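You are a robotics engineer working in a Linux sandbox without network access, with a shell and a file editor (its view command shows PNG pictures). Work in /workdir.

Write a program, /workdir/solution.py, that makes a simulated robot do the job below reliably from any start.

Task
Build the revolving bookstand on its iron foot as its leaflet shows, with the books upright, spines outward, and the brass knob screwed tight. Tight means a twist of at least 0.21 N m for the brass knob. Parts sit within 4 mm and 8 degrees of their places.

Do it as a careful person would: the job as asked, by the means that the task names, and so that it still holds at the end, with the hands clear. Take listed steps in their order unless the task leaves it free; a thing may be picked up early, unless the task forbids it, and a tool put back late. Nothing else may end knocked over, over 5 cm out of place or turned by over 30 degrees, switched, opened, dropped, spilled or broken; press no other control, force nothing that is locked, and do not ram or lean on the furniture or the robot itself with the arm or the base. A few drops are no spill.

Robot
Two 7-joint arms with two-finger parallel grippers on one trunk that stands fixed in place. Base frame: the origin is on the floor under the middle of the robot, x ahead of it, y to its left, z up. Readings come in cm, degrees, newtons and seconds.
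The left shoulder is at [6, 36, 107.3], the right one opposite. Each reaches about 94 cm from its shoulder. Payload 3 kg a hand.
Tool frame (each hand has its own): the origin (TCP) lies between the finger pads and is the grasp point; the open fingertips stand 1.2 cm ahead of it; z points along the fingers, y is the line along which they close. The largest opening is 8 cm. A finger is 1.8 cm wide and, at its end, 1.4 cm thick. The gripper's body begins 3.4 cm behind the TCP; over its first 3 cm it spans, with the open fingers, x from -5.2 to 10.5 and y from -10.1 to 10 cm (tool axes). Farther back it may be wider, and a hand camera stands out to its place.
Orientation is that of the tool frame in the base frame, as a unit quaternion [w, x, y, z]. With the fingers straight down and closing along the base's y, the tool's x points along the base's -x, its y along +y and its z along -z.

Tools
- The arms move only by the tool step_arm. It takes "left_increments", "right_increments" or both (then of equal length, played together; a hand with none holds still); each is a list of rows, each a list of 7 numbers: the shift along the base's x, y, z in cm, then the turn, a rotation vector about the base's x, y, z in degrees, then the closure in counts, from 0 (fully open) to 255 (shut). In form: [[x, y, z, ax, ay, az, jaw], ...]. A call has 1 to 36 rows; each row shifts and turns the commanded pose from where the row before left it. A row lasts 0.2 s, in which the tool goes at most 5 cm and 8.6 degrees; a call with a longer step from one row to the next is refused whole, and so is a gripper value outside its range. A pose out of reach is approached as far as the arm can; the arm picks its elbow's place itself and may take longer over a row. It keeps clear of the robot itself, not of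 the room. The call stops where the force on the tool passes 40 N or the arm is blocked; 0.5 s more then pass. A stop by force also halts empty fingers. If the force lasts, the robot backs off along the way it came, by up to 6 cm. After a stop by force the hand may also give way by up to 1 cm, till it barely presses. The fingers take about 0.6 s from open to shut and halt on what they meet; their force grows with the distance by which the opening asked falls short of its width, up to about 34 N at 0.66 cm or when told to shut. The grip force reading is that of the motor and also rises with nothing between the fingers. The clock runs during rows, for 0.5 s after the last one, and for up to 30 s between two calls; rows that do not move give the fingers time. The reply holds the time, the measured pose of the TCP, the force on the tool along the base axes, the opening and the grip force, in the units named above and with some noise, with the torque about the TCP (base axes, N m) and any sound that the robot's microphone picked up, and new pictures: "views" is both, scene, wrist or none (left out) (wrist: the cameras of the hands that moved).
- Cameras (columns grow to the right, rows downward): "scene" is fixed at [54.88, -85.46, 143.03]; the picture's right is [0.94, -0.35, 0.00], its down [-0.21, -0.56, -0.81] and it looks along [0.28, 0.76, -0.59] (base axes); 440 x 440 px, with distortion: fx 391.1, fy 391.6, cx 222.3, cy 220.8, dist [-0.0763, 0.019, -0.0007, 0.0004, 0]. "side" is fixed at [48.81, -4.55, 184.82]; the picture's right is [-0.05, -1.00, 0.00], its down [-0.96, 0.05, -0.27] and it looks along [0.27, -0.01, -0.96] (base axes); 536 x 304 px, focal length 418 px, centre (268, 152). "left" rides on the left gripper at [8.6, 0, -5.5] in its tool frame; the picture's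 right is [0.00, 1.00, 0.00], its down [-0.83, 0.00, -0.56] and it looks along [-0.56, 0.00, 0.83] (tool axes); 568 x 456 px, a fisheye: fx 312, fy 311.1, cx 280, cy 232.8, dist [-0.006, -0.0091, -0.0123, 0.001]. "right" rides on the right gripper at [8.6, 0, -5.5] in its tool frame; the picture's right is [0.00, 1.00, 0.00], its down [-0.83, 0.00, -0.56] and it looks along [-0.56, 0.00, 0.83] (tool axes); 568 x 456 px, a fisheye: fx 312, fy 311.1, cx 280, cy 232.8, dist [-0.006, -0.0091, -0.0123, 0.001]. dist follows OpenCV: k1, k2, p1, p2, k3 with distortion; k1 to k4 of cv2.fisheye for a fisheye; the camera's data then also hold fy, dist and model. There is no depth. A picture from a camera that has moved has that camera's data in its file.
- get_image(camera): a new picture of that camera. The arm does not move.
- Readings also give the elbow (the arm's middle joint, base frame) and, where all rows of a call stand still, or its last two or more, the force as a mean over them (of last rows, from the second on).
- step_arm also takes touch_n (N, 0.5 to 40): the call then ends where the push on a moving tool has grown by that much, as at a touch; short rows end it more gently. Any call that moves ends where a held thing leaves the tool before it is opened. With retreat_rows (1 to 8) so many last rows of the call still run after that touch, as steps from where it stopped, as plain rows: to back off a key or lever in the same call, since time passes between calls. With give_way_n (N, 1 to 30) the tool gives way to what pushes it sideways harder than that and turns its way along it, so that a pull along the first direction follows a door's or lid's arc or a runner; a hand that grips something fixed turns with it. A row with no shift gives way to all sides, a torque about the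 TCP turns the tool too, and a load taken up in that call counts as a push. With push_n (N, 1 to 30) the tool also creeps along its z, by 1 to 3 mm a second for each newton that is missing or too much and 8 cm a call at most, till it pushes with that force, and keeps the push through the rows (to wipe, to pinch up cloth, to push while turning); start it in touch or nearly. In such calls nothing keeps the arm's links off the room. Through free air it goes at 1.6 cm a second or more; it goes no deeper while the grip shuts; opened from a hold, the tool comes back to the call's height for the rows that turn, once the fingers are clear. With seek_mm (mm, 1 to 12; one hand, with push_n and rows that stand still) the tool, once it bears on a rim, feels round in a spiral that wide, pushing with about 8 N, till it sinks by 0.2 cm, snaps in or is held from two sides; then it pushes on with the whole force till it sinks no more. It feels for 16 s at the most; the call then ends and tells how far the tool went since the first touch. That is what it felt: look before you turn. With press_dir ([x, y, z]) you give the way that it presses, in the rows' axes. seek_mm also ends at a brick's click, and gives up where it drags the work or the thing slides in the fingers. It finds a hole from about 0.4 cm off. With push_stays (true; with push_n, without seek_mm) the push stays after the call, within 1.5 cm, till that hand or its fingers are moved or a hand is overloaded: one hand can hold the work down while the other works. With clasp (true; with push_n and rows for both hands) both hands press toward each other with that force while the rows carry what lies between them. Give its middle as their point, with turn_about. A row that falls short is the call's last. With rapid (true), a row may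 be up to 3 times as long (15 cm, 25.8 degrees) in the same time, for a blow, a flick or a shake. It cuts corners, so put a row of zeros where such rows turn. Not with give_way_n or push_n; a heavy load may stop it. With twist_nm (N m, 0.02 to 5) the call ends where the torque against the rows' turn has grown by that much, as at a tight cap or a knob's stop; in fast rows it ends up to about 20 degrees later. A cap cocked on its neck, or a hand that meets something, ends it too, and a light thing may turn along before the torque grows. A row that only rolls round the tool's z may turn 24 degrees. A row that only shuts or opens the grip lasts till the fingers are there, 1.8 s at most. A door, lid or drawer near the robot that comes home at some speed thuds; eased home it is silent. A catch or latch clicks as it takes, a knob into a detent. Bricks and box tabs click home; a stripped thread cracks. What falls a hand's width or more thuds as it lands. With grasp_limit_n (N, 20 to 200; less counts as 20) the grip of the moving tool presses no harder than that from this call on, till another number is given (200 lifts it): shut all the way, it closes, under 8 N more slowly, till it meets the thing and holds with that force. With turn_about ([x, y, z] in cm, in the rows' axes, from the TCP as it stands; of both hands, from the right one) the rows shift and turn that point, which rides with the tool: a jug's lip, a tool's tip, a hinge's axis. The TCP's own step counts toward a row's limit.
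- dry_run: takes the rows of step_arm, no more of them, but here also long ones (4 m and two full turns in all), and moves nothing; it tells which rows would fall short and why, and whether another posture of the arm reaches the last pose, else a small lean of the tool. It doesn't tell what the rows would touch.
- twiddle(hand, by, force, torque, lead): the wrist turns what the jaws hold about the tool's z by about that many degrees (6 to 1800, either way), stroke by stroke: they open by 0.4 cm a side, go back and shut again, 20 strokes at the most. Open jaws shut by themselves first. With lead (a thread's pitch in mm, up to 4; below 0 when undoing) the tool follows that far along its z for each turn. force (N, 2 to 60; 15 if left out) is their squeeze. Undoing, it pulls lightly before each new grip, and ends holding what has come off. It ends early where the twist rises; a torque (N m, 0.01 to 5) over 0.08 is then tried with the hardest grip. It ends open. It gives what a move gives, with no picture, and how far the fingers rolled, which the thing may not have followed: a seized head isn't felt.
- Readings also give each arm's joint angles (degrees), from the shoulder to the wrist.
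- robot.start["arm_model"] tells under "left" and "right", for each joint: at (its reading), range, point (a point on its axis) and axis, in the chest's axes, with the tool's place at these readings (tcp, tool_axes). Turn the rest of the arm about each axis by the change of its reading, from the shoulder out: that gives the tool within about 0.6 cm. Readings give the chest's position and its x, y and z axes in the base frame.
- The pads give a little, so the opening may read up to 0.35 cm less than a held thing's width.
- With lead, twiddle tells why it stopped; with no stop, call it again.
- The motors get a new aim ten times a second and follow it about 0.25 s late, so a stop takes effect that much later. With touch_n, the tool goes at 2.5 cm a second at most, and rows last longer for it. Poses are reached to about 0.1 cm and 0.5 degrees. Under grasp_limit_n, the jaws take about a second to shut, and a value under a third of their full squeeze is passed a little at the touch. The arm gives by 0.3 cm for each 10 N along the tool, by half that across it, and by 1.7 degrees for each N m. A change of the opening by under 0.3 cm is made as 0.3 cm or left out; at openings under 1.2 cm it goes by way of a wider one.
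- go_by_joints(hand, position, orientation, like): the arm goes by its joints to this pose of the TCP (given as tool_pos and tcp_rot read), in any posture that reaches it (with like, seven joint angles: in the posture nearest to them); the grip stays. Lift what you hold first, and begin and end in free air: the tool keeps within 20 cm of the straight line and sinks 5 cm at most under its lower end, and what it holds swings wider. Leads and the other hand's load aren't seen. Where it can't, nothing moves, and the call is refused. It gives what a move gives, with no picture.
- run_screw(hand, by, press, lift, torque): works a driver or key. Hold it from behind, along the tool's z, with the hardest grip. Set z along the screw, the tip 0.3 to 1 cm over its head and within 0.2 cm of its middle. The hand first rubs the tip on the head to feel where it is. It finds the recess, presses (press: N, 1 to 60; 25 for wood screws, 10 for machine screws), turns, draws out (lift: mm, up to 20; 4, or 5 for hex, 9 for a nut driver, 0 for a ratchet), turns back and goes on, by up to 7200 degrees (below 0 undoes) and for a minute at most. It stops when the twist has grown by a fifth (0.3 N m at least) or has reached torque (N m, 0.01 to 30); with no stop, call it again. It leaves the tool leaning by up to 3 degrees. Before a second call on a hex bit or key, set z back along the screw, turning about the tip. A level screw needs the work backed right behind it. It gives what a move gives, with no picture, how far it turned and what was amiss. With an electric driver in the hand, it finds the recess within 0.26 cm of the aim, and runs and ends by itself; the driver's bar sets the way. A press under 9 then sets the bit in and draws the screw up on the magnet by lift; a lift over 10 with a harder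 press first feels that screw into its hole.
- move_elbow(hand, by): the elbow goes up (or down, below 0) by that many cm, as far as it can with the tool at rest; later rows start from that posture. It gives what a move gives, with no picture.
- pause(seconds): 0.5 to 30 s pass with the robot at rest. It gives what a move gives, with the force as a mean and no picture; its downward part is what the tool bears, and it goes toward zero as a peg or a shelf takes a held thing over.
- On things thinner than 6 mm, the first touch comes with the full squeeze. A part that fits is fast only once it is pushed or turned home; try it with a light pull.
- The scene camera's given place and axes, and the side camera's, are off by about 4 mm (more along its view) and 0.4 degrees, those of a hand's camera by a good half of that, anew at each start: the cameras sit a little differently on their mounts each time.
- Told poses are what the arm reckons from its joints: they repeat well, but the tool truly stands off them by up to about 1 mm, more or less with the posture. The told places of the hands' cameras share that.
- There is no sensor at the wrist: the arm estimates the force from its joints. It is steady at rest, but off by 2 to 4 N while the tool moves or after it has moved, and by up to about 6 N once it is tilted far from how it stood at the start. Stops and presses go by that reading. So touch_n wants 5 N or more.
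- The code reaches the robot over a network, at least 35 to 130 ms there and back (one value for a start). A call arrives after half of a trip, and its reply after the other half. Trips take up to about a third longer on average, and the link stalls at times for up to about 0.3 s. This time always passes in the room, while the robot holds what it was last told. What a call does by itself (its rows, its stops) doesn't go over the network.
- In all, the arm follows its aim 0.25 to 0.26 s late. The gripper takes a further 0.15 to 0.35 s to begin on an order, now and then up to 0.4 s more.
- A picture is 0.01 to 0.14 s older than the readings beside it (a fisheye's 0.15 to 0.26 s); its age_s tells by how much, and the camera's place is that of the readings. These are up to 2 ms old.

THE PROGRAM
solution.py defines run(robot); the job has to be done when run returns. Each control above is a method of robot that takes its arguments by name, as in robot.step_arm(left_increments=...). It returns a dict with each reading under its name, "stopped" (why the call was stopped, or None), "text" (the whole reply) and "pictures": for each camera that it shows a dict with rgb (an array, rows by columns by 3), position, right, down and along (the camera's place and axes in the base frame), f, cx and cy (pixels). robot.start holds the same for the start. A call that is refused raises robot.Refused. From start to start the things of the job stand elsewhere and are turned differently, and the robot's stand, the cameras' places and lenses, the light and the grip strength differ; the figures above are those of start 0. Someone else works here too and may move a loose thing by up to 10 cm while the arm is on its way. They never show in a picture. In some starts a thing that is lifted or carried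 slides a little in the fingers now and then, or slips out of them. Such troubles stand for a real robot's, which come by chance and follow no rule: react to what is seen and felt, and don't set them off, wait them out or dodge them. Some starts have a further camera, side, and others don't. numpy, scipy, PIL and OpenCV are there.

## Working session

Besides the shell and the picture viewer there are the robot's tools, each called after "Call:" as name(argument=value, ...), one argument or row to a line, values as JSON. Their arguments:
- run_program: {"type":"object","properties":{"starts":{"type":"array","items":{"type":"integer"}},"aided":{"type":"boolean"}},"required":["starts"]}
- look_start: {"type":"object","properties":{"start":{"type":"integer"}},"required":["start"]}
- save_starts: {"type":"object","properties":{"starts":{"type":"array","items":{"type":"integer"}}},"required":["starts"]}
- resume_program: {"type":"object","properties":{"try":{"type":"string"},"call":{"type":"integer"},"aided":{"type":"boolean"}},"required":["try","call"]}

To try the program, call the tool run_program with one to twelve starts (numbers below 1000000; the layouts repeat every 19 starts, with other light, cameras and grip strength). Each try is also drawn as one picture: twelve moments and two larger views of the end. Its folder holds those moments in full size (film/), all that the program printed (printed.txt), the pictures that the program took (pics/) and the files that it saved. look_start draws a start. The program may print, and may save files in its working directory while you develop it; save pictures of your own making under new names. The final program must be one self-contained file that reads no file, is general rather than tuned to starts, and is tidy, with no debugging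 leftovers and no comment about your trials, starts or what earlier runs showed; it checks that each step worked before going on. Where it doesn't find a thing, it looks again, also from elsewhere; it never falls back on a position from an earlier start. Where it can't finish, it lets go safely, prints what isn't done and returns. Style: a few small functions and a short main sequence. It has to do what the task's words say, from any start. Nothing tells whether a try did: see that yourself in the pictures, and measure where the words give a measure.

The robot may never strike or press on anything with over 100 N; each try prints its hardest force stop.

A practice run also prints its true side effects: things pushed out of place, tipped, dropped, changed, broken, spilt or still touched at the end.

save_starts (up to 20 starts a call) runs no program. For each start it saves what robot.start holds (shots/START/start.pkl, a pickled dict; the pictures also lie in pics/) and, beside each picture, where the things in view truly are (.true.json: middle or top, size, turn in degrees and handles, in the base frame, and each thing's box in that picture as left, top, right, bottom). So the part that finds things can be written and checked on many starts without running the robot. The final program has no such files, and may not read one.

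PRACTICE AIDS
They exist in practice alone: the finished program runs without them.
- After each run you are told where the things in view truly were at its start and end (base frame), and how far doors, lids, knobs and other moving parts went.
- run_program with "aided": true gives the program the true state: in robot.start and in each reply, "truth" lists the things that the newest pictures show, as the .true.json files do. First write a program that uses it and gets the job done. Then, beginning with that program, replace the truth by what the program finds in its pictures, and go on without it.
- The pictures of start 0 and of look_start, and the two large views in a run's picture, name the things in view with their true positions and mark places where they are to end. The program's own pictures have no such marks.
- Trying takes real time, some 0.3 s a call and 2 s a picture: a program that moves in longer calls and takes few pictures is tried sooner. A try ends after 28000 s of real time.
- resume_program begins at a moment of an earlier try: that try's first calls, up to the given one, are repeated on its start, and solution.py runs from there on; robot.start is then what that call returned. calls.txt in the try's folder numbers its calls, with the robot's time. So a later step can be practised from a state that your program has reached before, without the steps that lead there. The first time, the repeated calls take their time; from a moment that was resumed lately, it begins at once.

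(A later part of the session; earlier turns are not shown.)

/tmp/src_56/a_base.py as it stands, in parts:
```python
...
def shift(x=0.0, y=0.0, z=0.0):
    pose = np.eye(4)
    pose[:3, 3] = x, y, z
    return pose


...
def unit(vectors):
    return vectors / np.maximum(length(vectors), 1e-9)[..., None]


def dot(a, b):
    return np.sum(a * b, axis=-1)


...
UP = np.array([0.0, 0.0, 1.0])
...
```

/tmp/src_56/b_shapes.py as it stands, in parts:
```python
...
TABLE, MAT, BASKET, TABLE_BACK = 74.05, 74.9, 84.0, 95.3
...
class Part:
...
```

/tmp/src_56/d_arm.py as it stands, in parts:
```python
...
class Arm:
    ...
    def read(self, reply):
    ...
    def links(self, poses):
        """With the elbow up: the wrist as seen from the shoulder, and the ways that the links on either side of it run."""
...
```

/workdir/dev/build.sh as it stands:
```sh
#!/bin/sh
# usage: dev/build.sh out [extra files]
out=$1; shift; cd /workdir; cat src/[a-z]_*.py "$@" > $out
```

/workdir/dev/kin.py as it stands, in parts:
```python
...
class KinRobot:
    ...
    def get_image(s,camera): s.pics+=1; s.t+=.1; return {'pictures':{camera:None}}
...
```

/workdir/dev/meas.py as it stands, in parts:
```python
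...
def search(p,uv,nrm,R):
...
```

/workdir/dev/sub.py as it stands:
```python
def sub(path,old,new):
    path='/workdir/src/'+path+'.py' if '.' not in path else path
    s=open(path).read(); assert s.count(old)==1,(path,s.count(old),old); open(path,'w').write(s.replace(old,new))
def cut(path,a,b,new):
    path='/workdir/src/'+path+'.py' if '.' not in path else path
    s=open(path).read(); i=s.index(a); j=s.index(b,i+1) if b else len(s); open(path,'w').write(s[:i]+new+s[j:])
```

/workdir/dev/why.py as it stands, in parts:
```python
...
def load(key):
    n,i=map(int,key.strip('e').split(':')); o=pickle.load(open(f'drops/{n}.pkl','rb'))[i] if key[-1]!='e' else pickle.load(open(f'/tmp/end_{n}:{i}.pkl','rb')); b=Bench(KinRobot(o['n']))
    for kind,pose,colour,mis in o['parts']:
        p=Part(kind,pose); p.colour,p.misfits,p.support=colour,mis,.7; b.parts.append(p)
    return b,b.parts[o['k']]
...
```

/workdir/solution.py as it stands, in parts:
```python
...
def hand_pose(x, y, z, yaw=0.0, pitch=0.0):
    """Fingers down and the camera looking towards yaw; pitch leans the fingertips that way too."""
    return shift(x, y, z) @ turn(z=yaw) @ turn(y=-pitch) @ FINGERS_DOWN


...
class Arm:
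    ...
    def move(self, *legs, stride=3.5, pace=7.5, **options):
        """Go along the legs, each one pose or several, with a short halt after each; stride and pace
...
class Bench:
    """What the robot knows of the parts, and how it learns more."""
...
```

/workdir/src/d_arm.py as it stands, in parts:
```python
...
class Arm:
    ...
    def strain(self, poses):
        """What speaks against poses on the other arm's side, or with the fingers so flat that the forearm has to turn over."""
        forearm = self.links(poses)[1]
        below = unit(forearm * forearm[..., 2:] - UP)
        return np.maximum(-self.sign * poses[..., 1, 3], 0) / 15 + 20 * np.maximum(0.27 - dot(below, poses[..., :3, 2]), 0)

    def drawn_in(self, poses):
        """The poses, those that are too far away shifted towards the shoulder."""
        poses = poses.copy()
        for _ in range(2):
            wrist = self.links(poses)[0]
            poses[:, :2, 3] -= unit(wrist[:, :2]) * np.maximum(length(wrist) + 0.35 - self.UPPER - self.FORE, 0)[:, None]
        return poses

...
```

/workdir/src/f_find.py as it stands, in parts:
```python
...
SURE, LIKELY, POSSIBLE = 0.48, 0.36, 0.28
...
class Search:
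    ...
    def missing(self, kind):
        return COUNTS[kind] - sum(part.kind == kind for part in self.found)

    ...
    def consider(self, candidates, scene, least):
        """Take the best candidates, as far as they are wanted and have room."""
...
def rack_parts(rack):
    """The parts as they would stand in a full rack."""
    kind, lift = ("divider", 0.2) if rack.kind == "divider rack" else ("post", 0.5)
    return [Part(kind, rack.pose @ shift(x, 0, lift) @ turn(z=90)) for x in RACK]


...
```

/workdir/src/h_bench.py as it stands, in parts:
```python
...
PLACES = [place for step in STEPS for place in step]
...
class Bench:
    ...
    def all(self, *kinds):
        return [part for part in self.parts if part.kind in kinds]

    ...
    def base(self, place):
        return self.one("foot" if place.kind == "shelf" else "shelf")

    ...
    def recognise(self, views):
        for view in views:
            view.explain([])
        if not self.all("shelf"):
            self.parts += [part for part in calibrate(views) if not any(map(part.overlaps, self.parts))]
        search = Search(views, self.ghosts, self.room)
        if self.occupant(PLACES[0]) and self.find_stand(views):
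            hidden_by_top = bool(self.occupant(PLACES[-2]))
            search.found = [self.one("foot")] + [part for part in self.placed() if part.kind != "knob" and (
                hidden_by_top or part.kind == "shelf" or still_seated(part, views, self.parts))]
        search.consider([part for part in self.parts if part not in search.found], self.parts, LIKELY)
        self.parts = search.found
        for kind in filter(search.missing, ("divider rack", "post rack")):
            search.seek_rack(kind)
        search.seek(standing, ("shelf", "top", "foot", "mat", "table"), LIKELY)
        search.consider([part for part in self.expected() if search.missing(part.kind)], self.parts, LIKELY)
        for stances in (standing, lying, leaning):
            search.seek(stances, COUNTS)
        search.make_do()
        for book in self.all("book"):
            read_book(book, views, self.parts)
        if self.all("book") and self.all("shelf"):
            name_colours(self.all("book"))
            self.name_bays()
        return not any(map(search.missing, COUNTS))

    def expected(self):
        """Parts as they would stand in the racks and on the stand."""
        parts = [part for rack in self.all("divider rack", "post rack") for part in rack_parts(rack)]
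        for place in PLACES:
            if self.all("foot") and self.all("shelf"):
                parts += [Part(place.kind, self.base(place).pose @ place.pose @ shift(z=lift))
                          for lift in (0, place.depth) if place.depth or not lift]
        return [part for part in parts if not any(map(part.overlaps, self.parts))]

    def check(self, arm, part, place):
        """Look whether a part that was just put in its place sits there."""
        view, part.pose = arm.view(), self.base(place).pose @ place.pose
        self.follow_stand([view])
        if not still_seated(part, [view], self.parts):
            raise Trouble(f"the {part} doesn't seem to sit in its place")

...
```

```bash
cd /workdir && cat src/f_find.py; cat dev/kin.py; cat dev/kl.sh
```

```text
# ---------------------------------------------------------------- finding the parts

COUNTS = {"shelf": 1, "top": 1, "foot": 1, "mat": 1, "table": 1, "divider rack": 1, "post rack": 1,
          "book": 8, "divider": 4, "post": 4, "knob": 1}
FIXTURES = ("table", "mat", "divider rack", "post rack")
SIDES = {"book": [turn(x=90), turn(y=90)], "divider": [turn(x=90), turn(y=90)], "post": [turn(x=90)],
         "knob": [turn(x=17), turn(x=28), turn(x=90), turn(x=103)], "shelf": [turn(x=115)], "top": [turn(x=180)]}
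SURE, LIKELY, POSSIBLE = 0.48, 0.36, 0.28


def headings(shape, side):
    """The side turned every way about the vertical that looks different."""
    period = shape.period if abs(side[2, 2]) > 0.999 or shape.period == 180 else 360
    return spins(min(30 / shape.radius, 20), period or 1) @ side


def standing(kind):
    """Poses of a part that stands on the bench."""
    shape = SHAPES[kind]
    if kind in ("table", "mat"):
        return [shift(z=TABLE) @ turn(z=yaw) for yaw in np.arange(-5, 5, 0.7)]
    return [shift(z=floor) @ way for way in headings(shape, np.eye(4)) for floor in (MAT, TABLE)[:1 + (kind == "knob")]]


def lying(kind):
    """Poses of a part that lies flat, on the bench or on another part."""
    shape = SHAPES[kind]
    return [shape.resting(way, MAT + height) for side in [np.eye(4), *SIDES.get(kind, [])]
            for way in headings(shape, side) for height in (-0.85, 0, 1, 3.4, 7.6, 12.8)]


def leaning(kind):
    """Poses of a part at any slant, more closely spaced where it has an edge on the ground."""
    shape = SHAPES[kind]
    coarse, steepest = min(55 / shape.radius, 20), (45 if kind in ("shelf", "top", "foot") else 91) + 30 * (not shape.period)
    ways = [spins(step) @ turn(x=tilt) @ roll for step, rolls in ((coarse, 15), (coarse / 2, 90))
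            for tilt in np.arange(step, steepest, step) for roll in spins(rolls, shape.period or 1)]
    return [pose for way in ways for floor in (MAT, MAT + 3.4) for pose in way @ inverse(way[0]) @ shape.resting(way[0], floor)]


def still_seated(part, views, scene):
    """A part that was put in its place is taken to be there, unless the views clearly deny it."""
    seated, loose, others = part.twin(), part.twin(), [other for other in scene if other is not part]
    astray, play, near = (shift(x=0.8), RESTING, 0.3) if part.kind == "book" else (shift(z=0.9), LOOSE, 0.6)
    fit([seated], views, others, LEANING)
    refit(loose, [part.pose, part.pose @ astray], views, others, play)
    part.support = max(seated.support, loose.support)
    return part.support > POSSIBLE and (loose.support < seated.support + 0.12 or loose.is_at(part.pose, near, 7))


class Search:
    """Makes out the parts in a set of views. Ghosts are finds that have proved wrong. The room is a
    sweep of earlier views, with all parts accounted for."""

    def __init__(self, views, ghosts=(), room=None, flat=False):
        self.views, self.ghosts, self.room, self.flat = views, ghosts, room, flat
        self.found, self.candidates, self.relief = [], [], None

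    def missing(self, kind):
        return COUNTS[kind] - sum(part.kind == kind for part in self.found)

    def settle(self, part, scene):
        """Fit a part as resting where it is put, unless it clearly tilts or lies at another height."""
        others = [other for other in scene if other is not part]
        fit([part], self.views, others)
        if not self.flat and part.kind not in FIXTURES and part.support > 0.12:
            loose = part.twin()
            fit([loose], self.views, others, LOOSE)
            if loose.support > part.support + 0.04:
                part.pose, part.support = loose.pose, loose.support
        part.support -= self.doubt(part, part not in scene)

    def doubt(self, part, new):
        """What speaks against a find: it has proved wrong, floats in the air, or is part of the room."""
        doubt = 0.12 * sum(ghost.kind == part.kind and part.is_at(ghost.pose, 1, 15) for ghost in self.ghosts)
        if self.room and new and part.support > 0.2:
            twin = part.twin()
            fit([twin], self.room.views, (), SEATED, reaches=(2, 2))
            gap, (x, _, z) = self.relief.clearance(part.pose[None], part.shape.sparse)[0], part.cloud().T
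            doubt += max(twin.support - 0.15, 0) + 0.3 * (gap > 0.6 or z.min() < TABLE - 0.5 or x.max() > TABLE_BACK + 1)
        return doubt

    def refine(self, part):
        """Fit a part anew from poses that are swung about either of its ends; a post also end for end."""
        height = part.shape.height
        guesses = [part.pose @ end @ turn(*10 * way) @ inverse(end) for end in (shift(), shift(z=height)) for way in ROUND[::4]]
        if part.kind == "post":
            guesses += [part.pose @ shift(z=height + along) @ turn(x=180) for along in (0, 0.45, 0.9)]
            guesses += [part.pose @ shift(z=along) for along in (-0.9, -0.45, 0.45)]
        for view in self.views:
            view.explain([other for other in self.found if other is not part])
        refit(part, [part.pose, *guesses], self.views, self.found, LOOSE, bias=0)
        return part

    def consider(self, candidates, scene, least):
        """Take the best candidates, as far as they are wanted and have room."""
        self.relief = Relief(self.found, 0.5)
        for part in candidates:
            self.settle(part, scene)
        self.candidates = sorted(self.candidates + candidates, key=lambda part: -part.support)
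        for part in self.candidates:
            if part.support > least and self.missing(part.kind) and not any(map(part.overlaps, self.found)):
                self.found.append(part)

    def seek(self, stances, kinds, least=SURE):
        sweep, known = None, None
        for kind in filter(self.missing, kinds):
            if known != len(self.found):
                sweep, known = Sweep(self.views, self.found, self.room), len(self.found)
            poses = sweep.proposals([Part(kind, np.eye(4))], stances(kind), 2 * self.missing(kind) + 12)
            self.consider([Part(kind, pose) for pose in poses], self.found, least)

    def make_do(self):
        """Improve the best of the weaker finds and take them, and make sure of those that tilt."""
        for kind in filter(self.missing, SIDES):
            weak = [part for part in self.candidates if part.kind == kind and not any(map(part.overlaps, self.found))]
            self.consider([self.refine(Part(kind, part.pose)) for part in weak[:self.missing(kind) + 2]], self.found, SURE)
        self.consider([], [], POSSIBLE)
        for part in self.found:
            if tilt_of(part.pose) > 6:
                self.refine(part)

    def seek_rack(self, kind):
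        """Find a rack together with the parts in it."""
        rack = Part(kind, np.eye(4))
        for rack.pose in Sweep(self.views, self.found).proposals([rack, *rack_parts(rack)], standing(kind), 1):
            group = [rack, *rack_parts(rack)]
            self.consider(group, self.found + group, POSSIBLE)


def rack_parts(rack):
    """The parts as they would stand in a full rack."""
    kind, lift = ("divider", 0.2) if rack.kind == "divider rack" else ("post", 0.5)
    return [Part(kind, rack.pose @ shift(x, 0, lift) @ turn(z=90)) for x in RACK]


def calibrate(views):
    """Fit the cameras' mounts on the large parts that stand on the mat, and return those."""
    search = Search(views, flat=True)
    for kinds in (("shelf", "top", "foot"), ("book",)):
        search.seek(standing, kinds, POSSIBLE)
        for view in views:
            view.explain([])
        for _ in range(2):
            fit(search.found, views, reaches=(6, 5, 4, 3, 2, 2), calibrate=True)
    return search.found
"""kinematic harness: python3 dev/kin.py [-v] starts..."""
import sys,traceback
from off import *
import off
G=off.__dict__
VERB='-v' in sys.argv
class Refused(Exception): pass
class KinRobot:
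    Refused=Refused
    def __init__(s,n):
        s.start=pickle.load(open(f'/workdir/shots/{n%19 if not os.path.exists(f"/workdir/shots/{n}") else n}/start.pkl','rb'))
        s.pose={}; s.open={'left':8.,'right':8.}; s.t=0; s.calls=0; s.pics=0; s.hits={}; s.carried=0
        for side in('left','right'): s.pose[side]=Arm(s,side).pose
    def reply(s,stopped=None):
        r={'stopped':stopped,'time':s.t,'text':''}
        for side,p in s.pose.items():
            x,y,z,w=Rotation.from_matrix(p[:3,:3]).as_quat()
            r.update({side+'_tcp_rot':[w,x,y,z],side+'_tool_pos':list(p[:3,3]),side+'_opening':s.open[side],side+'_ft_force':[0,0,0],side+'_ft_torque':[0,0,0],side+'_joint angles':[0]*7,side+'_gripper_force':0})
        return r
    def note(s,key):
        key=(s.doing,)+key; s.hits[key]=s.hits.get(key,0)+1
    def check(s,side):
        arm=next(a for a in s.bench.arms if a.side==side); p=s.pose[side]
        if not arm.reaches(p,0.1) and '-r' in sys.argv and (len(LOG),s.doing)!=getattr(s,'lastr',0): s.lastr=len(LOG),s.doing; print('   ',LOG[-1:],s.doing,side,p[:3,3],'yaw %.0f lean %.0f'%(arm.coordinates(p)[5],180-tilt_of(p)),np.round(arm.posture(p),1))
        sp,bd,rl=arm.posture(p); bad=[w for w,b in zip(('span','bend','roll'),(sp>71.9,False,bd>14 and not arm.roll_range[0]+4<rl<arm.roll_range[1]-4)) if b]
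        if bad: s.note((side,'unreachable',*bad))
        boxes=hand_boxes(s.open[side])
        for q in s.bench.parts:
            if q is arm.load or q is getattr(s,'dragging',0): continue
            if length(q.middle()-p[:3,3])<q.shape.radius+22:
                pts=carry_points(inverse(p)@q.pose,q.shape.sparse)
                if inside(pts,boxes,-0.12 if s.jaw<255 else -0.2).any() and not('push_home' in s.doing and q.kind=='book') and not(s.doing=='pick' and s.jaw==255): s.note((side,'hand',q.kind))
                if arm.load and length(q.middle()-p[:3,3])<q.shape.radius+14 and 'insert' not in s.doing and 'screw' not in s.doing and 'turn_stand' not in s.doing:
                    pts=carry_points(inverse(q.pose)@p@arm.hold,arm.load.shape.sparse)
                    if inside(pts,q.shape.cores,-0.15).any() and 'rack' not in q.kind and q.kind!='mat': s.note((side,'load',arm.load.kind,q.kind))
        o='left' if side=='right' else 'right'
        if length(s.pose[o][:3,3]-p[:3,3])<35 and inside(carry_points(inverse(s.pose[o])@p,hand_cloud(8.)),hand_boxes(s.open[o]),.6).any(): s.note((side,'other hand'))
    def step_arm(s,left_increments=None,right_increments=None,**o):
        side,rows=('left',left_increments) if left_increments else ('right',right_increments)
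        s.calls+=1; s.t+=.6; assert 1<=len(rows)<=36
        s.doing='>'.join(f.name for f in traceback.extract_stack() if f.name in('pick','carry','insert','screw_on','turn_stand','push_home','slide_in','release','set_down','park','tour','steady_stand','travel','drag'))
        arm=next(a for a in s.bench.arms if a.side==side)
        for r in rows:
            r=np.array(r); roll=abs(r[3:6]@s.pose[side][:3,2])>length(r[3:6])*.9999
            assert length(r[:3])<=5 and length(r[3:6])<=(24 if roll else 8.6),(r,s.doing)
            s.t+=max(.2,length(r[:3])/2.5) if 'touch_n' in o else .2
            if arm.load: s.carried+=max(.2,length(r[:3])/2.5) if 'touch_n' in o else .2
            s.jaw=r[6]; want=8*(1-r[6]/255)
            if r[6]==255 and s.open[side]>want:
                fr=sys._getframe()
                while fr and 'plan' not in fr.f_locals: fr=fr.f_back
                if not arm.load and fr: s.open[side]=float(fr.f_locals['plan'].width)
            else: s.open[side]=want
            s.pose[side]=nudged(s.pose[side],r[:6]); s.check(side)
        return s.reply()
    def get_image(s,camera): s.pics+=1; s.t+=.1; return {'pictures':{camera:None}}
    def twiddle(s,**k): s.t+=20; s.open[k['hand']]=3.8; return s.reply('the twist at the wrist rose to the torque asked for')
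class DView:
    def __init__(s,*a): pass
    def explain(s,*a): pass
def dfit(parts,*a,**k):
    for p in parts: p.support,p.seen=.7,30
def install(n,edit=None):
    def recognise(self,views):
        if not self.parts:
            for kind,pose,colour,mis in pickle.load(open(f'/workdir/dev/lay/{n}.pkl','rb')):
                p=Part(kind,pose); p.colour,p.misfits,p.support=colour,mis,.7; self.parts.append(p)
            if edit: edit(self)
        self.name_bays(); return True
    Bench.recognise=recognise
G.update(View=DView,fit=dfit,read_book=lambda *a:None)
LOG=[]
_follow=G['follow']; _init=Bench.__init__; _push=G['push_home']
def init(self,robot): _init(self,robot); robot.bench=self
Bench.__init__=init
def follow(bench,plan):
    h=plan.pose@plan.grasp
    if not plan.goal.place: MOVES.append((plan.part.pose[:3,3],plan.pose[:3,3]))
    LOG.append('%s%s:%s%s'%(plan.arm.side[0].upper(),plan.part.kind[:3],'ok' if plan.goal.place else 'aside','(%d)'%round(180-tilt_of(h)) if tilt_of(h)<178 else ''))
    if VERB: print(LOG[-1],'cost %.1f'%plan.cost,plan.part.pose[:3,3],'->',plan.pose[:3,3],'t=%.0f'%bench.robot.t,flush=True)
    if len(LOG)>60 or (len(LOG)>4 and len(set(LOG[-4:]))==1 and 'aside' in LOG[-1]): raise SystemError('loop')
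    return _follow(bench,plan)
G['follow']=follow
_drag0=G['drag']
def drag0(b,plan):
    if 'rec.py' not in sys.argv[0]: LOG.append('DRAG')
    b.robot.dragging=plan.part; _drag0(b,plan); b.robot.dragging=None
G['drag']=drag0
def draw(b,name):
    im=np.full((50*9,105*9,3),255,np.uint8); px=lambda P:np.int32(np.c_[(45-P[:,1])*9,(100-P[:,0])*9])
    col={'red':(0,0,255),'blue':(255,0,0),'green':(0,160,0),'yellow':(0,190,220)}
    ps=[p for p in b.parts if p.kind!='table']
    if b.occupant(PLACES[0]):
        op=[p for p in BOOK_PLACES if not b.occupant(p)]; ms=room_for(b.one('shelf').pose,op)[1:]
        for m,p in zip(ms,op): m.colour=p.colour
        ps+=ms
    for p in ps:
        h=cv2.convexHull(px(p.cloud()))
        if p.kind=='book': cv2.fillConvexPoly(im,h,col[p.colour]); cv2.circle(im,tuple(px(carry_points(p.pose,np.array([[2.7,0,4]])))[0].tolist()),4,(0,0,0),-1)
        else: cv2.polylines(im,[h],True,col.get(p.colour,(0,0,0)))
    for a in b.arms: cv2.circle(im,tuple(px(a.shoulder[None])[0].tolist()),int(79*9),(170,170,170))
    for a,c in MOVES: cv2.arrowedLine(im,*[tuple(q) for q in px(np.array([a,c])).tolist()],(200,0,200),1,tipLength=.05)
    cv2.imwrite(f'/workdir/v/k{name}.png',im)
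MOVES=[]
def go(n,edit=None):
    MOVES.clear()
    LOG.clear(); install(n,edit); R=KinRobot(n); t0=time.time()
    try: G['run'](R)
    except SystemError as e: print('LOOP')
    except Exception: traceback.print_exc()
    print(n,'cpu %.0f sim %.0f carried %.0f calls %d pics %d site'%(time.time()-t0,R.t,R.carried,R.calls,R.pics),R.bench.one('foot').pose[:2,3],round(yaw_of(R.bench.one('shelf').pose)),' '.join(LOG) if '-l' in sys.argv else 'aside %s'%' '.join(l[:4]+str(sum('ok' in m for m in LOG[:i])) for i,l in enumerate(LOG) if 'aside' in l))
    for k,v in R.hits.items(): print('    HIT',k,v)
    draw(R.bench,n); sys.stdout.flush(); return R
if __name__=='__main__':
    for n in [int(a) for a in sys.argv[1:] if a[0]!='-']: go(n)
cd /workdir/dev; export OMP_NUM_THREADS=1; (python3 kin.py -l 38 39 40 41 42 43 44 45 46 > /tmp/k0.txt 2>&1 & python3 kin.py -l 47 48 49 50 51 52 53 54 55 56 > /tmp/k1.txt 2>&1; wait); cat /tmp/k0.txt /tmp/k1.txt | grep -v Done | sed 's/:ok//g; s/:aside/~/g; s/Ldiv Ldiv Ldiv Ldiv/DD/; s/boo/b/g; s/pos/p/g; s/ calls [0-9]* pics [0-9]*//; s/ sim [0-9]*//' | cut -c1-220
```

```bash
cd /workdir && cat dev/sub.py dev/log.py dev/t5.py && cat > /tmp/look.py <<'EOF'


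def run(robot):
    bench = Bench(robot)
    for arm in bench.arms:
        for x, yaw in ((48, 90), (40, 100)):
            arm.move(hand_pose(x, 30 * arm.sign, 112, yaw * arm.sign, 0))
            arm.move(hand_pose(x, 30 * arm.sign, 112, yaw * arm.sign - 180 * arm.sign, 0)) if False else None
        for x in (55, 42):
            arm.move(hand_pose(x, 30 * arm.sign, 112, -90 * arm.sign, 0))
            arm.move(hand_pose(x, 36 * arm.sign, 112, -90 * arm.sign, -40))
            robot.get_image(camera=arm.side)
EOF
sh dev/build.sh solution.py /tmp/look.py
```

```text
def sub(path,old,new):
    path='/workdir/src/'+path+'.py' if '.' not in path else path
    s=open(path).read(); assert s.count(old)==1,(path,s.count(old),old); open(path,'w').write(s.replace(old,new))
def cut(path,a,b,new):
    path='/workdir/src/'+path+'.py' if '.' not in path else path
    s=open(path).read(); i=s.index(a); j=s.index(b,i+1) if b else len(s); open(path,'w').write(s[:i]+new+s[j:])


# ======== DEV LOGGING ========
import pickle as _pk, traceback as _tb, time as _time, sys as _sys
np.set_printoptions(precision=2, suppress=True, linewidth=200)
_L = open("log.txt", "w"); _S = {"t": 0, "call": 0, "pic": 0, "depth": 0, "bench": None, "snaps": [], "truth": []}
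def _log(*a):
    _L.write("%4.0f c%d %s%s\n" % (_S["t"], _S["call"], " " * _S["depth"], " ".join(map(str, a)))); _L.flush()
def _pp(p):
    return "[%.2f %.2f %.2f y%.1f t%.1f]" % (*p[:3, 3], yaw_of(p) if p[2, 2] > -.5 else yaw_of(p @ FINGERS_DOWN), min(tilt_of(p), 180 - tilt_of(p)))
def _snap(tag, view=None):
    b = _S["bench"]
    _S["snaps"].append(dict(tag=tag, call=_S["call"], pic=_S["pic"], t=_S["t"], parts=[(q.kind, q.pose, q.colour, q.support, q.misfits.copy()) for q in b.parts], truth=_S["truth"],
        arms={a.side: dict(mount=a.mount, pose=a.pose, opening=a.opening, hold=a.hold, load=b.parts.index(a.load) if a.load in b.parts else None) for a in b.arms}))
class _Robot:
    def __init__(s, r):
        s.r, s.Refused, s.start = r, r.Refused, dict(r.start)
        if "_ARM_MODEL" in globals(): s.start.setdefault("arm_model", _ARM_MODEL)
    def __getattr__(s, name):
        def call(**k):
            rep = getattr(s.r, name)(**k); _S["call"] += 1
            if _S["call"] > globals().get("_MAX_CALLS", 1500): raise _Stop()
            _S["t"] = rep.get("time", _S["t"]) or _S["t"]
            if rep.get("truth"):
                _S["truth"] = rep["truth"]; _S.setdefault("truths", []).append((_S["call"], rep["truth"]))
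            if name == "get_image":
                _S["pic"] += 1; _S.setdefault("pics", []).append(dict(call=_S["call"], side=k["camera"], hand={a.side: (a.pose, a.opening) for a in _S["bench"].arms}[k["camera"]]))
            elif name == "step_arm":
                side = "left" if "left_increments" in k else "right"
                heard = [l for l in rep["text"].split("\n") if "heard" in l]
                heard += [l[l.index("row"):] for l in rep["text"].split("\n") if "out of reach" in l]
                J = rep[side + "_joint angles"]; _S.setdefault("joints", []).append((_S["call"], side, J, rep[side + "_tool_pos"]))
                if rep["stopped"] or heard or _S.get("verbose"): _log("  *", side[0], len(k[side + "_increments"]), (rep["stopped"] or "").split("; the commanded")[0].replace("the force on the tool changed by as much as was asked","TOUCH").replace("stopped in ",""), *heard, rep[side + "_tool_pos"], "F", rep[side + "_ft_force"], "o", rep[side + "_opening"])
            else:
                _log("  *", name, k, rep["stopped"], [l for l in rep["text"].split("\n") if "heard" in l or "roll" in l])
            return rep
        return call
def _wrap(owner, name, before=None, after=None):
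    f = getattr(owner, name) if owner else globals()[name]
    def g(*a, **k):
        if before: _log(name, before(*a, **k))
        _S["depth"] += 1
        try: r = f(*a, **k)
        except Trouble as e:
            if before and not getattr(e, "logged", 0): e.logged = 1; _log("!!", name, e)
            raise
        finally: _S["depth"] -= 1
        if after: _log(" ->", name, after(r, *a, **k)); _snap(name)
        return r
    setattr(owner, name, g) if owner else globals().__setitem__(name, g)
def _truth(q, back=0):
    T = _S["truth"] + [x for c, t in _S.get("truths", []) if back and c > _S["call"] - back for x in t]
    c = [x for x in T if q.kind in x["name"]]
    if not c: return ""
    x = min(c, key=lambda x: length(q.middle() - x["centre"])); d = q.middle() - x["centre"]
    return "T%s" % d if length(d) < 3 else ""
def _desc(q, back=0): return "%s %s s%.2f/%.0f %s" % (q, _pp(q.pose), q.support, q.seen, _truth(q, back))
def _hold(arm):
    if not arm.load: return ""
    return "dhold %s" % np.round(np.r_[(arm.hold - _S["hold0"])[:3, 3], step_between(_S["hold0"], arm.hold)[3:]], 2)
def _rel(bench, arm, base):
    places = [p for p in PLACES if p.kind == arm.load.kind]
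    r = min((inverse(base.pose @ p.pose) @ arm.load.pose for p in places), key=lambda r: length(r[:2, 3]))
    return "rel %s" % _pp(r)
def _pick_after(r, bench, plan):
    _S["hold0"] = plan.arm.hold
    return "%s o%.2f %s" % (r, plan.arm.opening, _pp(plan.arm.pose))
_wrap(None, "follow", lambda b, p: "%s %s %s cost %.1f %s -> %s" % (p.arm.side, p.part, "PLACE" if p.goal.place else "ASIDE", p.cost, _pp(p.part.pose), _pp(p.pose)))
_wrap(None, "drag", lambda b, p: "DRAG %s %s %s -> %s touch %s" % (p.arm.side, p.part, _pp(p.part.pose), _pp(p.part.pose @ p.poses[-1]), _pp(p.part.pose @ p.touch)))
_wrap(None, "pick", lambda b, p: "w%.1f s%.1f g%s" % (p.width, p.spread, p.grasp[:3, 3]), _pick_after)
_wrap(None, "look_at_load", None, lambda r, b, a: "s%.2f/%.0f %s" % (a.load.support, a.load.seen, _hold(a)))
_wrap(None, "sight", None, lambda r, b, a, base: "%s | %s" % (_desc(base), _rel(b, a, base)))
_wrap(None, "steer", None, lambda r, a, pose: "err %s" % step_between(a.load.pose, pose))
if "height_over" in globals(): _wrap(None, "height_over", None, lambda r, b, a, base, seat: "%.2f" % r[0])
for _n in ("insert", "slide_in", "push_home", "turn_stand", "screw_on", "set_down", "let_go", "steady_stand"):
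    if _n in globals(): _wrap(None, _n, lambda *a, **k: "")
_wrap(Bench, "follow_shelf", None, lambda r, b, *a: _desc(b.one("shelf"))) if globals().get("_FS") else 0
_wrap(Bench, "check", None, lambda r, b, a, q, p: _desc(q))
_wrap(Bench, "confirm", None, lambda r, b, a, q, *p: _desc(q))
_wrap(Bench, "recognise", lambda b, v: "%d views" % len(v), lambda r, b, v: "%s placed %d; weak/tilted: %s" % (r, len(b.placed()), "; ".join(_desc(q, 26) for q in b.parts if q.support < SURE - .05 or 2 < tilt_of(q.pose) < 178)))
class _Stop(Exception): pass
_let_go = let_go
def let_go(bench, *a):
    _log("TROUBLE", _sys.exc_info()[1])
    _S["troubles"] = _S.get("troubles", 0) + 1
    if _S["troubles"] > globals().get("_MAX_TROUBLES", 0): raise _Stop()
    return _let_go(bench, *a)
_init = Bench.__init__
def _binit(self, robot): _init(self, robot); _S["bench"] = self
Bench.__init__ = _binit
_run = run
def run(robot):
    t0 = _time.process_time()
    try: (globals().get("dev_run") or _run)(_Robot(robot))
    except _Stop: _log("STOPPED at trouble")
    except BaseException: _log(_tb.format_exc()); raise
    finally:
        _log("END cpu %.0f pics %d" % (_time.process_time() - t0, _S["pic"]))
        if _S["bench"]: _snap("end")
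        _pk.dump(dict(snaps=_S["snaps"], pics=_S.get("pics"), truths=_S.get("truths"), joints=_S.get("joints")), open("state.pkl", "wb"))
_MAX_TROUBLES = 8
```

Call:
run_program(
  starts=[96],
  aided=true,
)

```text
start 96: the program ran to its end; ended at 33 s after 16 calls; force stops 0; side effects: none; picture: runs/057_start96/film.png
truly, at the start (base frame, cm): iron foot middle [80.8, -5.0, 77.4], turned 101.0 degrees; turning shelf middle [82.9, 13.8, 81.6], turned -89.0 degrees; divider panel middle [75.6, 28.4, 79.8], turned -91.0 degrees; divider panel middle [79.9, 28.3, 79.8], turned -91.0 degrees; divider panel middle [84.2, 28.3, 79.8], turned -91.0 degrees; divider panel middle [88.5, 28.2, 79.8], turned -91.0 degrees; corner post middle [74.6, -43.1, 80.1], turned -91.0 degrees; corner post middle [78.9, -43.2, 80.1], turned -91.0 degrees; corner post middle [83.2, -43.2, 80.1], turned -91.0 degrees; corner post middle [87.5, -43.3, 80.1], turned -91.0 degrees; red miniature book middle [59.6, 10.4, 78.7], turned 35.0 degrees; red miniature book middle [66.1, -33.7, 78.7], turned 90.0 degrees; blue miniature book middle [64.9, -21.5, 78.7], turned -91.0 degrees; blue miniature book middle [62.8, 21.6, 78.7], turned -156.0 degrees; yellow miniature book middle [67.1, 4.1, 78.7], turned 124.0 degrees; yellow miniature book middle [64.5, -42.1, 78.7], turned -126.0 degrees
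truly, at the end (base frame, cm): iron foot middle [80.8, -5.0, 77.4], turned 101.0 degrees; turning shelf middle [82.9, 13.8, 81.6], turned -89.0 degrees; divider panel middle [75.6, 28.4, 79.8], turned -91.0 degrees; divider panel middle [79.9, 28.3, 79.8], turned -91.0 degrees; divider panel middle [84.2, 28.3, 79.8], turned -91.0 degrees; divider panel middle [88.5, 28.2, 79.8], turned -91.0 degrees; corner post middle [74.6, -43.1, 80.1], turned -91.0 degrees; corner post middle [78.9, -43.2, 80.1], turned -91.0 degrees; corner post middle [83.2, -43.2, 80.1], turned -91.0 degrees; corner post middle [87.5, -43.3, 80.1], turned -91.0 degrees; red miniature book middle [59.6, 10.4, 78.7], turned 35.0 degrees; red miniature book middle [66.1, -33.7, 78.7], turned 90.0 degrees; blue miniature book middle [64.9, -21.5, 78.7], turned -91.0 degrees; blue miniature book middle [62.8, 21.6, 78.7], turned -156.0 degrees; yellow miniature book middle [67.1, 4.1, 78.7], turned 124.0 degrees; yellow miniature book middle [64.5, -42.1, 78.7], turned -126.0 degrees
```

```bash
cd /workdir && ls runs/057_start96/pics && python3 -c "
import cv2,glob,numpy as np,json
fs=sorted(f for f in glob.glob('runs/057_start96/pics/*.png') if not f.split('/')[-1].startswith('000'))
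print(fs)
ims=[cv2.imread(f) for f in fs]
cv2.imwrite('v/a.png',np.vstack([np.hstack(ims[:2]),np.hstack(ims[2:4])]))
for f in fs:
    j=json.load(open(f[:-4]+'.json')); print({k:j[k] for k in j if k in('position','along','down')})
"
```

```text
000_left.json
000_left.png
000_right.json
000_right.png
000_scene.json
000_scene.png
000_side.json
000_side.png
006_left.json
006_left.png
010_left.json
010_left.png
016_right.json
016_right.png
020_right.json
020_right.png
['runs/057_start96/pics/006_left.png', 'runs/057_start96/pics/010_left.png', 'runs/057_start96/pics/016_right.png', 'runs/057_start96/pics/020_right.png']
{'position': [55.18, 39.2, 121.78], 'down': [-0.0002, -0.9948, -0.1016], 'along': [-0.0021, 0.1016, -0.9948]}
{'position': [42.03, 39.08, 121.68], 'down': [-0.0003, -0.9945, -0.1052], 'along': [0.0019, 0.1052, -0.9945]}
{'position': [54.91, -39.0, 121.65], 'down': [0.0013, 0.9948, -0.1011], 'along': [-0.0001, -0.1011, -0.9948]}
{'position': [41.91, -39.04, 121.62], 'down': [-0.0013, 0.9951, -0.099], 'along': [-0.0003, -0.099, -0.9951]}
```

View /workdir/v/a.png

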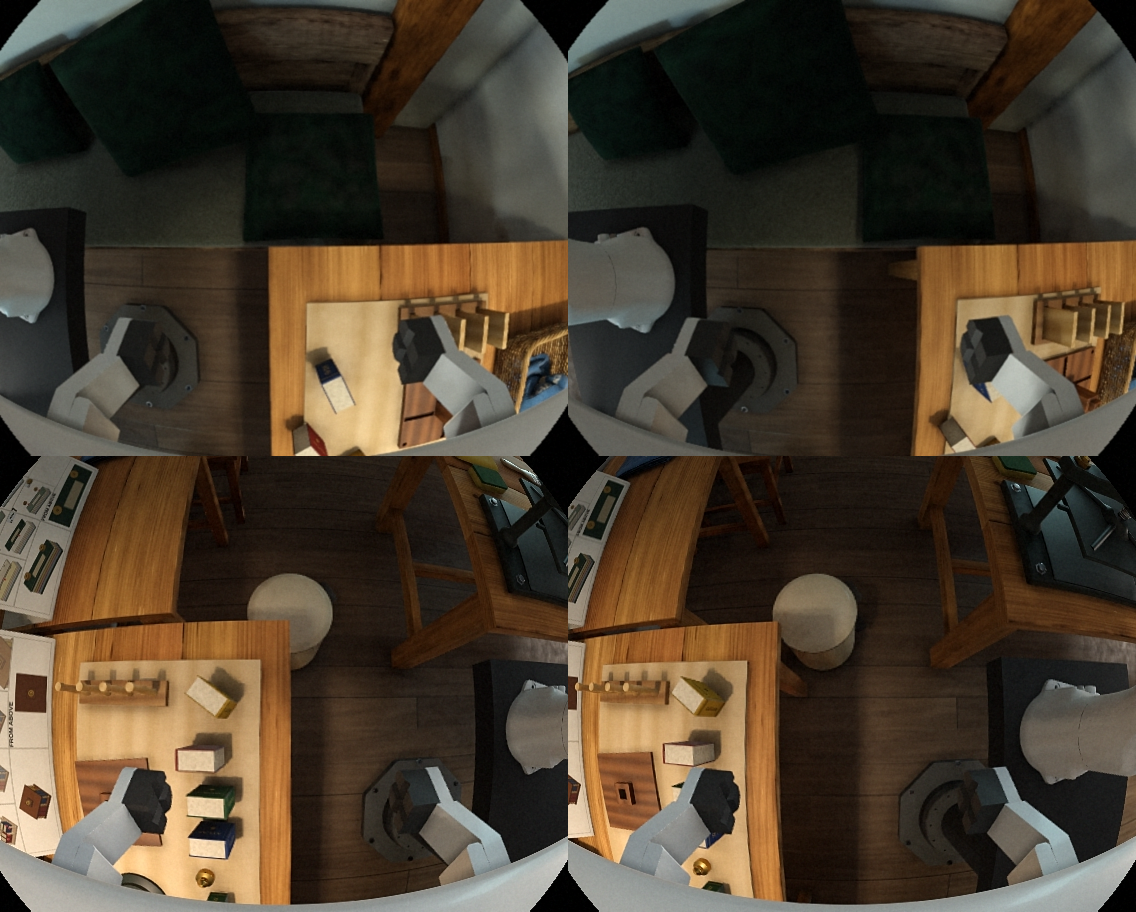

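```bash
cd /workdir && grep -n "TABLE_BACK\|^GRID\|^CELL\|\"table\"" src/b_shapes.py src/c_vision.py | head -20; cat dev/_e.py | head -5; cd dev && python3 - <<'EOF'
from sub import *
sub('h_bench','''        search.consider([part for part in self.expected() if search.missing(part.kind)], self.parts, LIKELY)
''','''        for parts, least in zip(self.expected(), (LIKELY, SURE)):
            parts = [part for part in parts if search.missing(part.kind) and not any(map(part.overlaps, self.parts))]
            search.consider(parts, self.parts, least)
''')
cut('h_bench','''        """Parts as they would stand in the racks and on the stand."""''','''    def check(self''','''        """Parts as they would stand in the racks, and as they would stand on the stand."""
        racked = [part for rack in self.all("divider rack", "post rack") for part in rack_parts(rack)]
        places = PLACES if self.all("foot") and self.all("shelf") else []
        return racked, [Part(place.kind, self.base(place).pose @ place.pose @ shift(z=lift))
                        for place in places for lift in sorted({0, place.depth})]

''')
EOF
cat ../src/b_shapes.py | sed -n 1,75p
```

```text
src/b_shapes.py:5:TABLE, MAT, BASKET, TABLE_BACK = 74.05, 74.9, 84.0, 95.3
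src/b_shapes.py:99:    "table": Shape(180, [(SQUARE, [(1, -1), (1, 0)])], rim(SQUARE * [21, 48.5], 0)),
src/c_vision.py:204:GRID = CORNER + CELL * np.stack(np.indices(CELLS), -1)
src/c_vision.py:278:        peaks = np.argwhere((best == ndimage.maximum_filter(best, 7)) & (best > 0) & (GRID[..., 0] < TABLE_BACK))
from sub import *
cut('f_find','''    """Poses of a part at any slant."""''','def still_seated','''    """Poses of a part at any slant, more closely spaced where it has an edge on the ground."""
    shape = SHAPES[kind]
    coarse, steepest = min(55 / shape.radius, 20), (45 if kind in ("shelf", "top", "foot") else 91) + 30 * (not shape.period)
    ways = [spins(step) @ turn(x=tilt) @ roll for step, rolls in ((coarse, 15), (coarse / 2, 90))


# ---------------------------------------------------------------- shapes

TABLE, MAT, BASKET, TABLE_BACK = 74.05, 74.9, 84.0, 95.3
ROUND = np.array([(np.cos(a), np.sin(a)) for a in np.radians(np.arange(0, 360, 15))])
SPIRAL = np.array([np.sqrt(index) * ROUND[9 * index % 24] for index in range(14)])
SQUARE = np.array([(1, 1), (-1, 1), (-1, -1), (1, -1)], float)


def patch(xs, ys, zs):
    return np.stack(np.meshgrid(xs, ys, zs), -1).reshape(-1, 3).astype(float)


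def box_points(middle, half, spacing):
    """Points all over the faces of a box."""
    grid = patch(*(np.linspace(-h, h, int(2 * h / spacing) + 2) for h in half))
    return middle + grid[(np.abs(grid) >= half).any(1)]


def inside(points, boxes, margin=0.0):
    x, y, z = np.moveaxis(points, -1, 0)
    return np.any([(abs(x - middle[0]) < half[0] + margin) & (abs(y - middle[1]) < half[1] + margin)
                   & (abs(z - middle[2]) < half[2] + margin) for middle, half in boxes], 0)


class Shape:
    """A part's edges, points on its surface, and boxes inside it that hide what lies behind.

    A body is an outline, scaled by a profile of (size, height) from bottom to top. A line is a further
    edge, with the normals of the faces beside it. The part looks the same after each turn by period."""

    def __init__(self, period, bodies, lines=(), only_lines=False):
        self.period, self.edges, self.cloud, self.cores = period, [], [], []
        for outline, profile in bodies:
            self.add_body(outline, np.array([(0, profile[0][1]), *profile, (0, profile[-1][1])], float))
        if only_lines:
            self.edges.clear()
        for line in lines:
            self.add_edge(*np.array(line, float), True)
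        self.points, self.tangents, self.one_face, self.other_face, self.sharp, self.weights = (
            np.array(column) for column in zip(*self.edges))
        self.cloud, self.cores = np.vstack(self.cloud), np.array(self.cores)
        self.height, self.radius = self.cloud[:, 2].max(), length(self.cloud - self.cloud.mean(0)).max()
        self.sparse = self.cloud[np.unique(np.round(self.cloud / 0.6), axis=0, return_index=True)[1]]
        self.inner = np.vstack([middle + patch(*(np.linspace(-h, h, int(4 * h) + 4)[1:-1] for h in half))
                                for middle, half in self.cores])
        self.flips = np.array([np.eye(4), turn(z=180), *(shift(z=self.height) @ [turn(x=180), turn(y=180)])])

    def add_edge(self, start, end, one_face, other_face, sharp=False):
        span = length(end - start)
        count = int(np.ceil(span / 0.6))
        for share in (np.arange(count) + 0.5) / max(count, 1):
            self.edges.append((start + share * (end - start), unit(end - start), one_face, other_face,
                               sharp or one_face @ other_face < 0.6, span / count))

    def add_body(self, outline, profile):
        mesh = np.array([np.c_[size * outline, np.full(len(outline), z)] for size, z in profile])
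        ahead = np.roll(mesh, -1, 1)
        faces = unit(np.cross(ahead[1:] - mesh[:-1], mesh[1:] - ahead[:-1]))
        for i, k in np.ndindex(faces.shape[:2]):
            if i:
                self.add_edge(mesh[i, k], ahead[i, k], faces[i - 1, k], faces[i, k])
            if profile[i + 1, 1] > profile[i, 1]:
                self.add_edge(mesh[i, k], mesh[i + 1, k], faces[i, k - 1], faces[i, k])
            quad = np.array([[mesh[i, k], ahead[i, k]], [mesh[i + 1, k], ahead[i + 1, k]]])
            across, along = (int(length(np.diff(quad, axis=axis)).max() / 0.22) + 2 for axis in (1, 0))
            self.cloud.append(np.linspace(*np.linspace(quad[:, 0], quad[:, 1], across, axis=1), along).reshape(-1, 3))
        inner = outline.max(0) * (1 if len(outline) == 4 else 0.68)
        for (size, low), (next_size, high) in zip(profile, profile[1:]):
            if high > low + 0.3:
                self.cores.append([(0, 0, (low + high) / 2), (*inner * min(size, next_size), (high - low) / 2)])

    def outline(self, pose, eye):
        """Points, tangents and lengths of the edges that face the eye."""
```

```bash
cd /workdir/dev && python3 - <<'EOF'
from sub import *
sub('b_shapes','TABLE, MAT, BASKET, TABLE_BACK = 74.05, 74.9, 84.0, 95.3\n','TABLE, MAT, BASKET, TABLE_BACK, TABLE_SIDES = 74.05, 74.9, 84.0, 95.3, (-55, 42)\n')
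cut('d_arm','''        """What speaks against poses on the other''','''    def drawn_in''','''        """What speaks against poses on the other arm's side, with the wrist out among the furniture,
        or with the fingers so flat that the forearm has to turn over."""
        wrist, forearm, _ = self.links(poses)
        outside = np.abs(self.shoulder[1] + wrist[..., 1] - np.mean(TABLE_SIDES)) - np.ptp(TABLE_SIDES) / 2 + 4
        flat = 0.27 - dot(unit(forearm * forearm[..., 2:] - UP), poses[..., :3, 2])
        return np.maximum([-self.sign * poses[..., 1, 3] / 15, 1.2 * outside, 20 * flat], 0).sum(0)

''')
s=open('kin.py').read()
s=s.replace("G.update(View=DView,","G.update(Sweep=lambda *a:1,View=DView,")
open('kin.py','w').write(s)
EOF
head -20 off.py; nohup sh kl.sh > /tmp/kl.txt 2>&1 &
sleep 570; cat /tmp/kl.txt
```

```text
"""offline helpers"""
import sys,os,glob,json,pickle,subprocess,time
sys.path.insert(0,'/workdir/dev')
subprocess.run(['/workdir/dev/build.sh','/tmp/lib_%d.py'%os.getpid()]); exec(compile(open('/tmp/lib_%d.py'%os.getpid()).read(),'/tmp/lib_%d.py'%os.getpid(),'exec'))
from cam import loadpic
from mont import mont
np.set_printoptions(precision=2,suppress=True,linewidth=160)
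class FakeRobot:
    start=pickle.load(open('/workdir/shots/0/start.pkl','rb'))
def _camtool():
    p=FakeRobot.start['pictures']['left']; a=Arm(FakeRobot,'left'); return inverse(a.pose)@View(p,a).told
CAMTOOL=_camtool()
def loadviews(files,opening=8,arms=None):
    arms=arms or {s:Arm(FakeRobot,s) for s in('left','right')}; V=[]
    for f in files:
        a=arms['left' if 'left' in os.path.basename(f) else 'right']; p=loadpic(f); a.opening=opening
        v=View(p,a); v.hand=v.told@inverse(CAMTOOL); v.file=f; V.append(v)
    return V,arms
def survey_files(n): return [f for f in sorted(glob.glob(f'/workdir/runs/0[12][90]_start{38+n%19}/pics/*.png')) if '/000_' not in f]
def truth(n):
38 cpu 44 carried 269 site [68.5 -0. ] 51 Rb~ Rfoo~ Lshe Rb~ Rb~(15) DD Rp Rp Rp(15) Rp Lb~ Lb Rb Lb Lb Rb Rb Rb~ Rb Rb Rtop(15) Rkno
39 cpu 60 carried 291 site [69. -2.] 57 Rb~ Rb~ Rkno~(15) Rfoo~(15) Lshe(15) Rb~ Rb~(15) DD Rp Rp Rp(15) Rp Lb~ Lb Lb Lb Lb Rb Rb Rb Rb~ Rb Rtop Rkno
40 cpu 48 carried 270 site [68. -4.] 146 Rb~ Lb~ Rfoo~ Lshe(15) Rb~(15) Rb~(15) DD Rp Rp Rp Rp(15) Rb Rb Lb Lb Lb Lb Rb Rb~(30) Rb Rtop Rkno
41 cpu 49 carried 268 site [69. -2.] 147 Rb~ Rb~ Rfoo~(15) Lshe Rb~ Rb~(15) DD Rp Rp Rp(15) Rp Rb Rb Lb Lb Lb Lb Rb Rb Rtop(15) Rkno
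42 cpu 55 carried 282 site [68.5 -3. ] 152 Rb~ Lb~ Rb~ Rfoo~ Lshe(15) Rb~(15) Rb~(15) DD Rp Rp Rp(15) Rp Rb Rb Lb Lb Lb Lb~ Lb Rb Rb Rtop Rkno
43 cpu 57 carried 270 site [69. -2.] 147 Rb~ Rb~ Lb~ Rfoo~(15) Lshe Rb~(15) Lb~(15) DD Rp Rp Rp(15) Rp Rb Rb Lb Lb Lb Lb Rb Rb Rtop Rkno
44 cpu 46 carried 287 site [69. -2.] -33 Rb~ Rfoo~ Lshe Lb~ Rb~(30) Rb~(30) Lb~(15) DD Rp Rp Rp(15) Rp Lb Lb Rb Rb~ Rb Rb Rb~(15) Rb Lb Lb Rtop Rkno
45 cpu 48 carried 275 site [68. -4.] -114 Rb~ Rb~ Rfoo~(30) Lshe(15) Rb~ Rb~(15) DD Rp Rp Rp(15) Rp Rb Rb~ Rb Rb Rb Lb Lb Lb Lb Rtop Rkno
46 cpu 49 carried 286 site [69. -2.] 57 Rb~ Rfoo~(15) Lshe Lb~ Rb~ Rb~(30) DD Rp Rp Rp(15) Rp Lb Lb Lb Lb Rb Rb~ Rb Rb Rb Rtop(15) Rkno~(15) Rkno
47 cpu 50 carried 283 site [68.5  2. ] -132 Lb~ Rfoo~ Rb~ Lshe Lb~ Rb~ Lb~(30) DD Rp Rp Rp(15) Rp Rb Rb Rb Rb Lb~ Lb Lb Lb Lb Rtop(15) Rkno
48 cpu 61 carried 309 site [68.5 -3. ] 56 Lb~ Rb~ Lkno~(15) Rfoo~(30) Lshe Lb~ Rb~ Rb~(15) DD Rp Rp Rp(15) Rp Lb Lb~ Lb Lb Lb Rb Rb Rb Rb Rtop Lkno
49 cpu 60 carried 281 site [68.5 -3. ] 57 Rb~ Rb~ Lkno~ Rfoo~(30) Lshe Lb~ Lb~(30) DD Rp Rp Rp(15) Rp Lb Lb Lb Lb Rb Rb Rb Rb~ Rb Rtop(15) Lkno
50 cpu 70 carried 297 site [69. -2.] -121 Lb~ Rb~ Rfoo~(30) Lshe Lkno~(15) Rb~ Lb~ Lb~(15) DD Rp Rp Rp(15) Rp Rb Rb Rb Rb Lb Lb Lb Lb Rtop(15) Lkno
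51 cpu 51 carried 283 site [69. -2.] 57 Rb~ Rb~ Rfoo~(15) Lshe Lb~ Lb~ Rb~(15) DD Rp Rp Rp(15) Rp Lb Lb Lb Lb Rb Rb Rb Rb Rtop Rkno
52 cpu 46 carried 275 site [69. -2.] 57 Rb~ Rb~(60) Rfoo~ Lshe Lb~ Lb~(30) DD Rp Rp Rp(15) Rp Lb Lb Lb Lb Rb Rb Rb Rb Rtop(15) Rkno
53 cpu 61 carried 280 site [68.5 -3. ] 56 Rb~ Lb~ Rb~(30) Rb~ Rfoo~ Lshe Rb~ Rb~(15) DD Rp Rp Rp(15) Rp Lb Lb Lb Lb Rb Rb Rb Rb Rtop(15) Lkno
54 cpu 54 carried 304 site [69. -2.] 57 Rfoo~(30) Lshe Rb~(15) Rb~ DD Rp Rp Rp(15) Rp Lb Lb~ Lb Lb Lb~ Lb Rb Lb~ Rb Lb~ Rb Rb~ Rb Rtop(15) Rkno
55 cpu 50 carried 283 site [68.5  3. ] 46 Lb~ Rb~ Rfoo~ Lshe Rb~(30) Rb~(30) DD Rp Rp Rp(15) Rp Lb Lb~ Lb Lb~ Lb Lb Rb Rb Lb~(30) Rb Rb Rtop(15) Rkno
56 cpu 42 carried 269 site [69. -2.] 57 Rb~ Rfoo~ Lshe Lb~ Lb~ Rb~(15) DD Rp Rp Rp(15) Rp Rb Lb Lb Lb Rb Rb Rb Rb Rtop Rkno
```

```bash
cd /workdir && sh dev/build.sh solution.py dev/log.py dev/t5.py && rm -rf /tmp/src_58 && cp -r src /tmp/src_58
```

```text
(no output)
```

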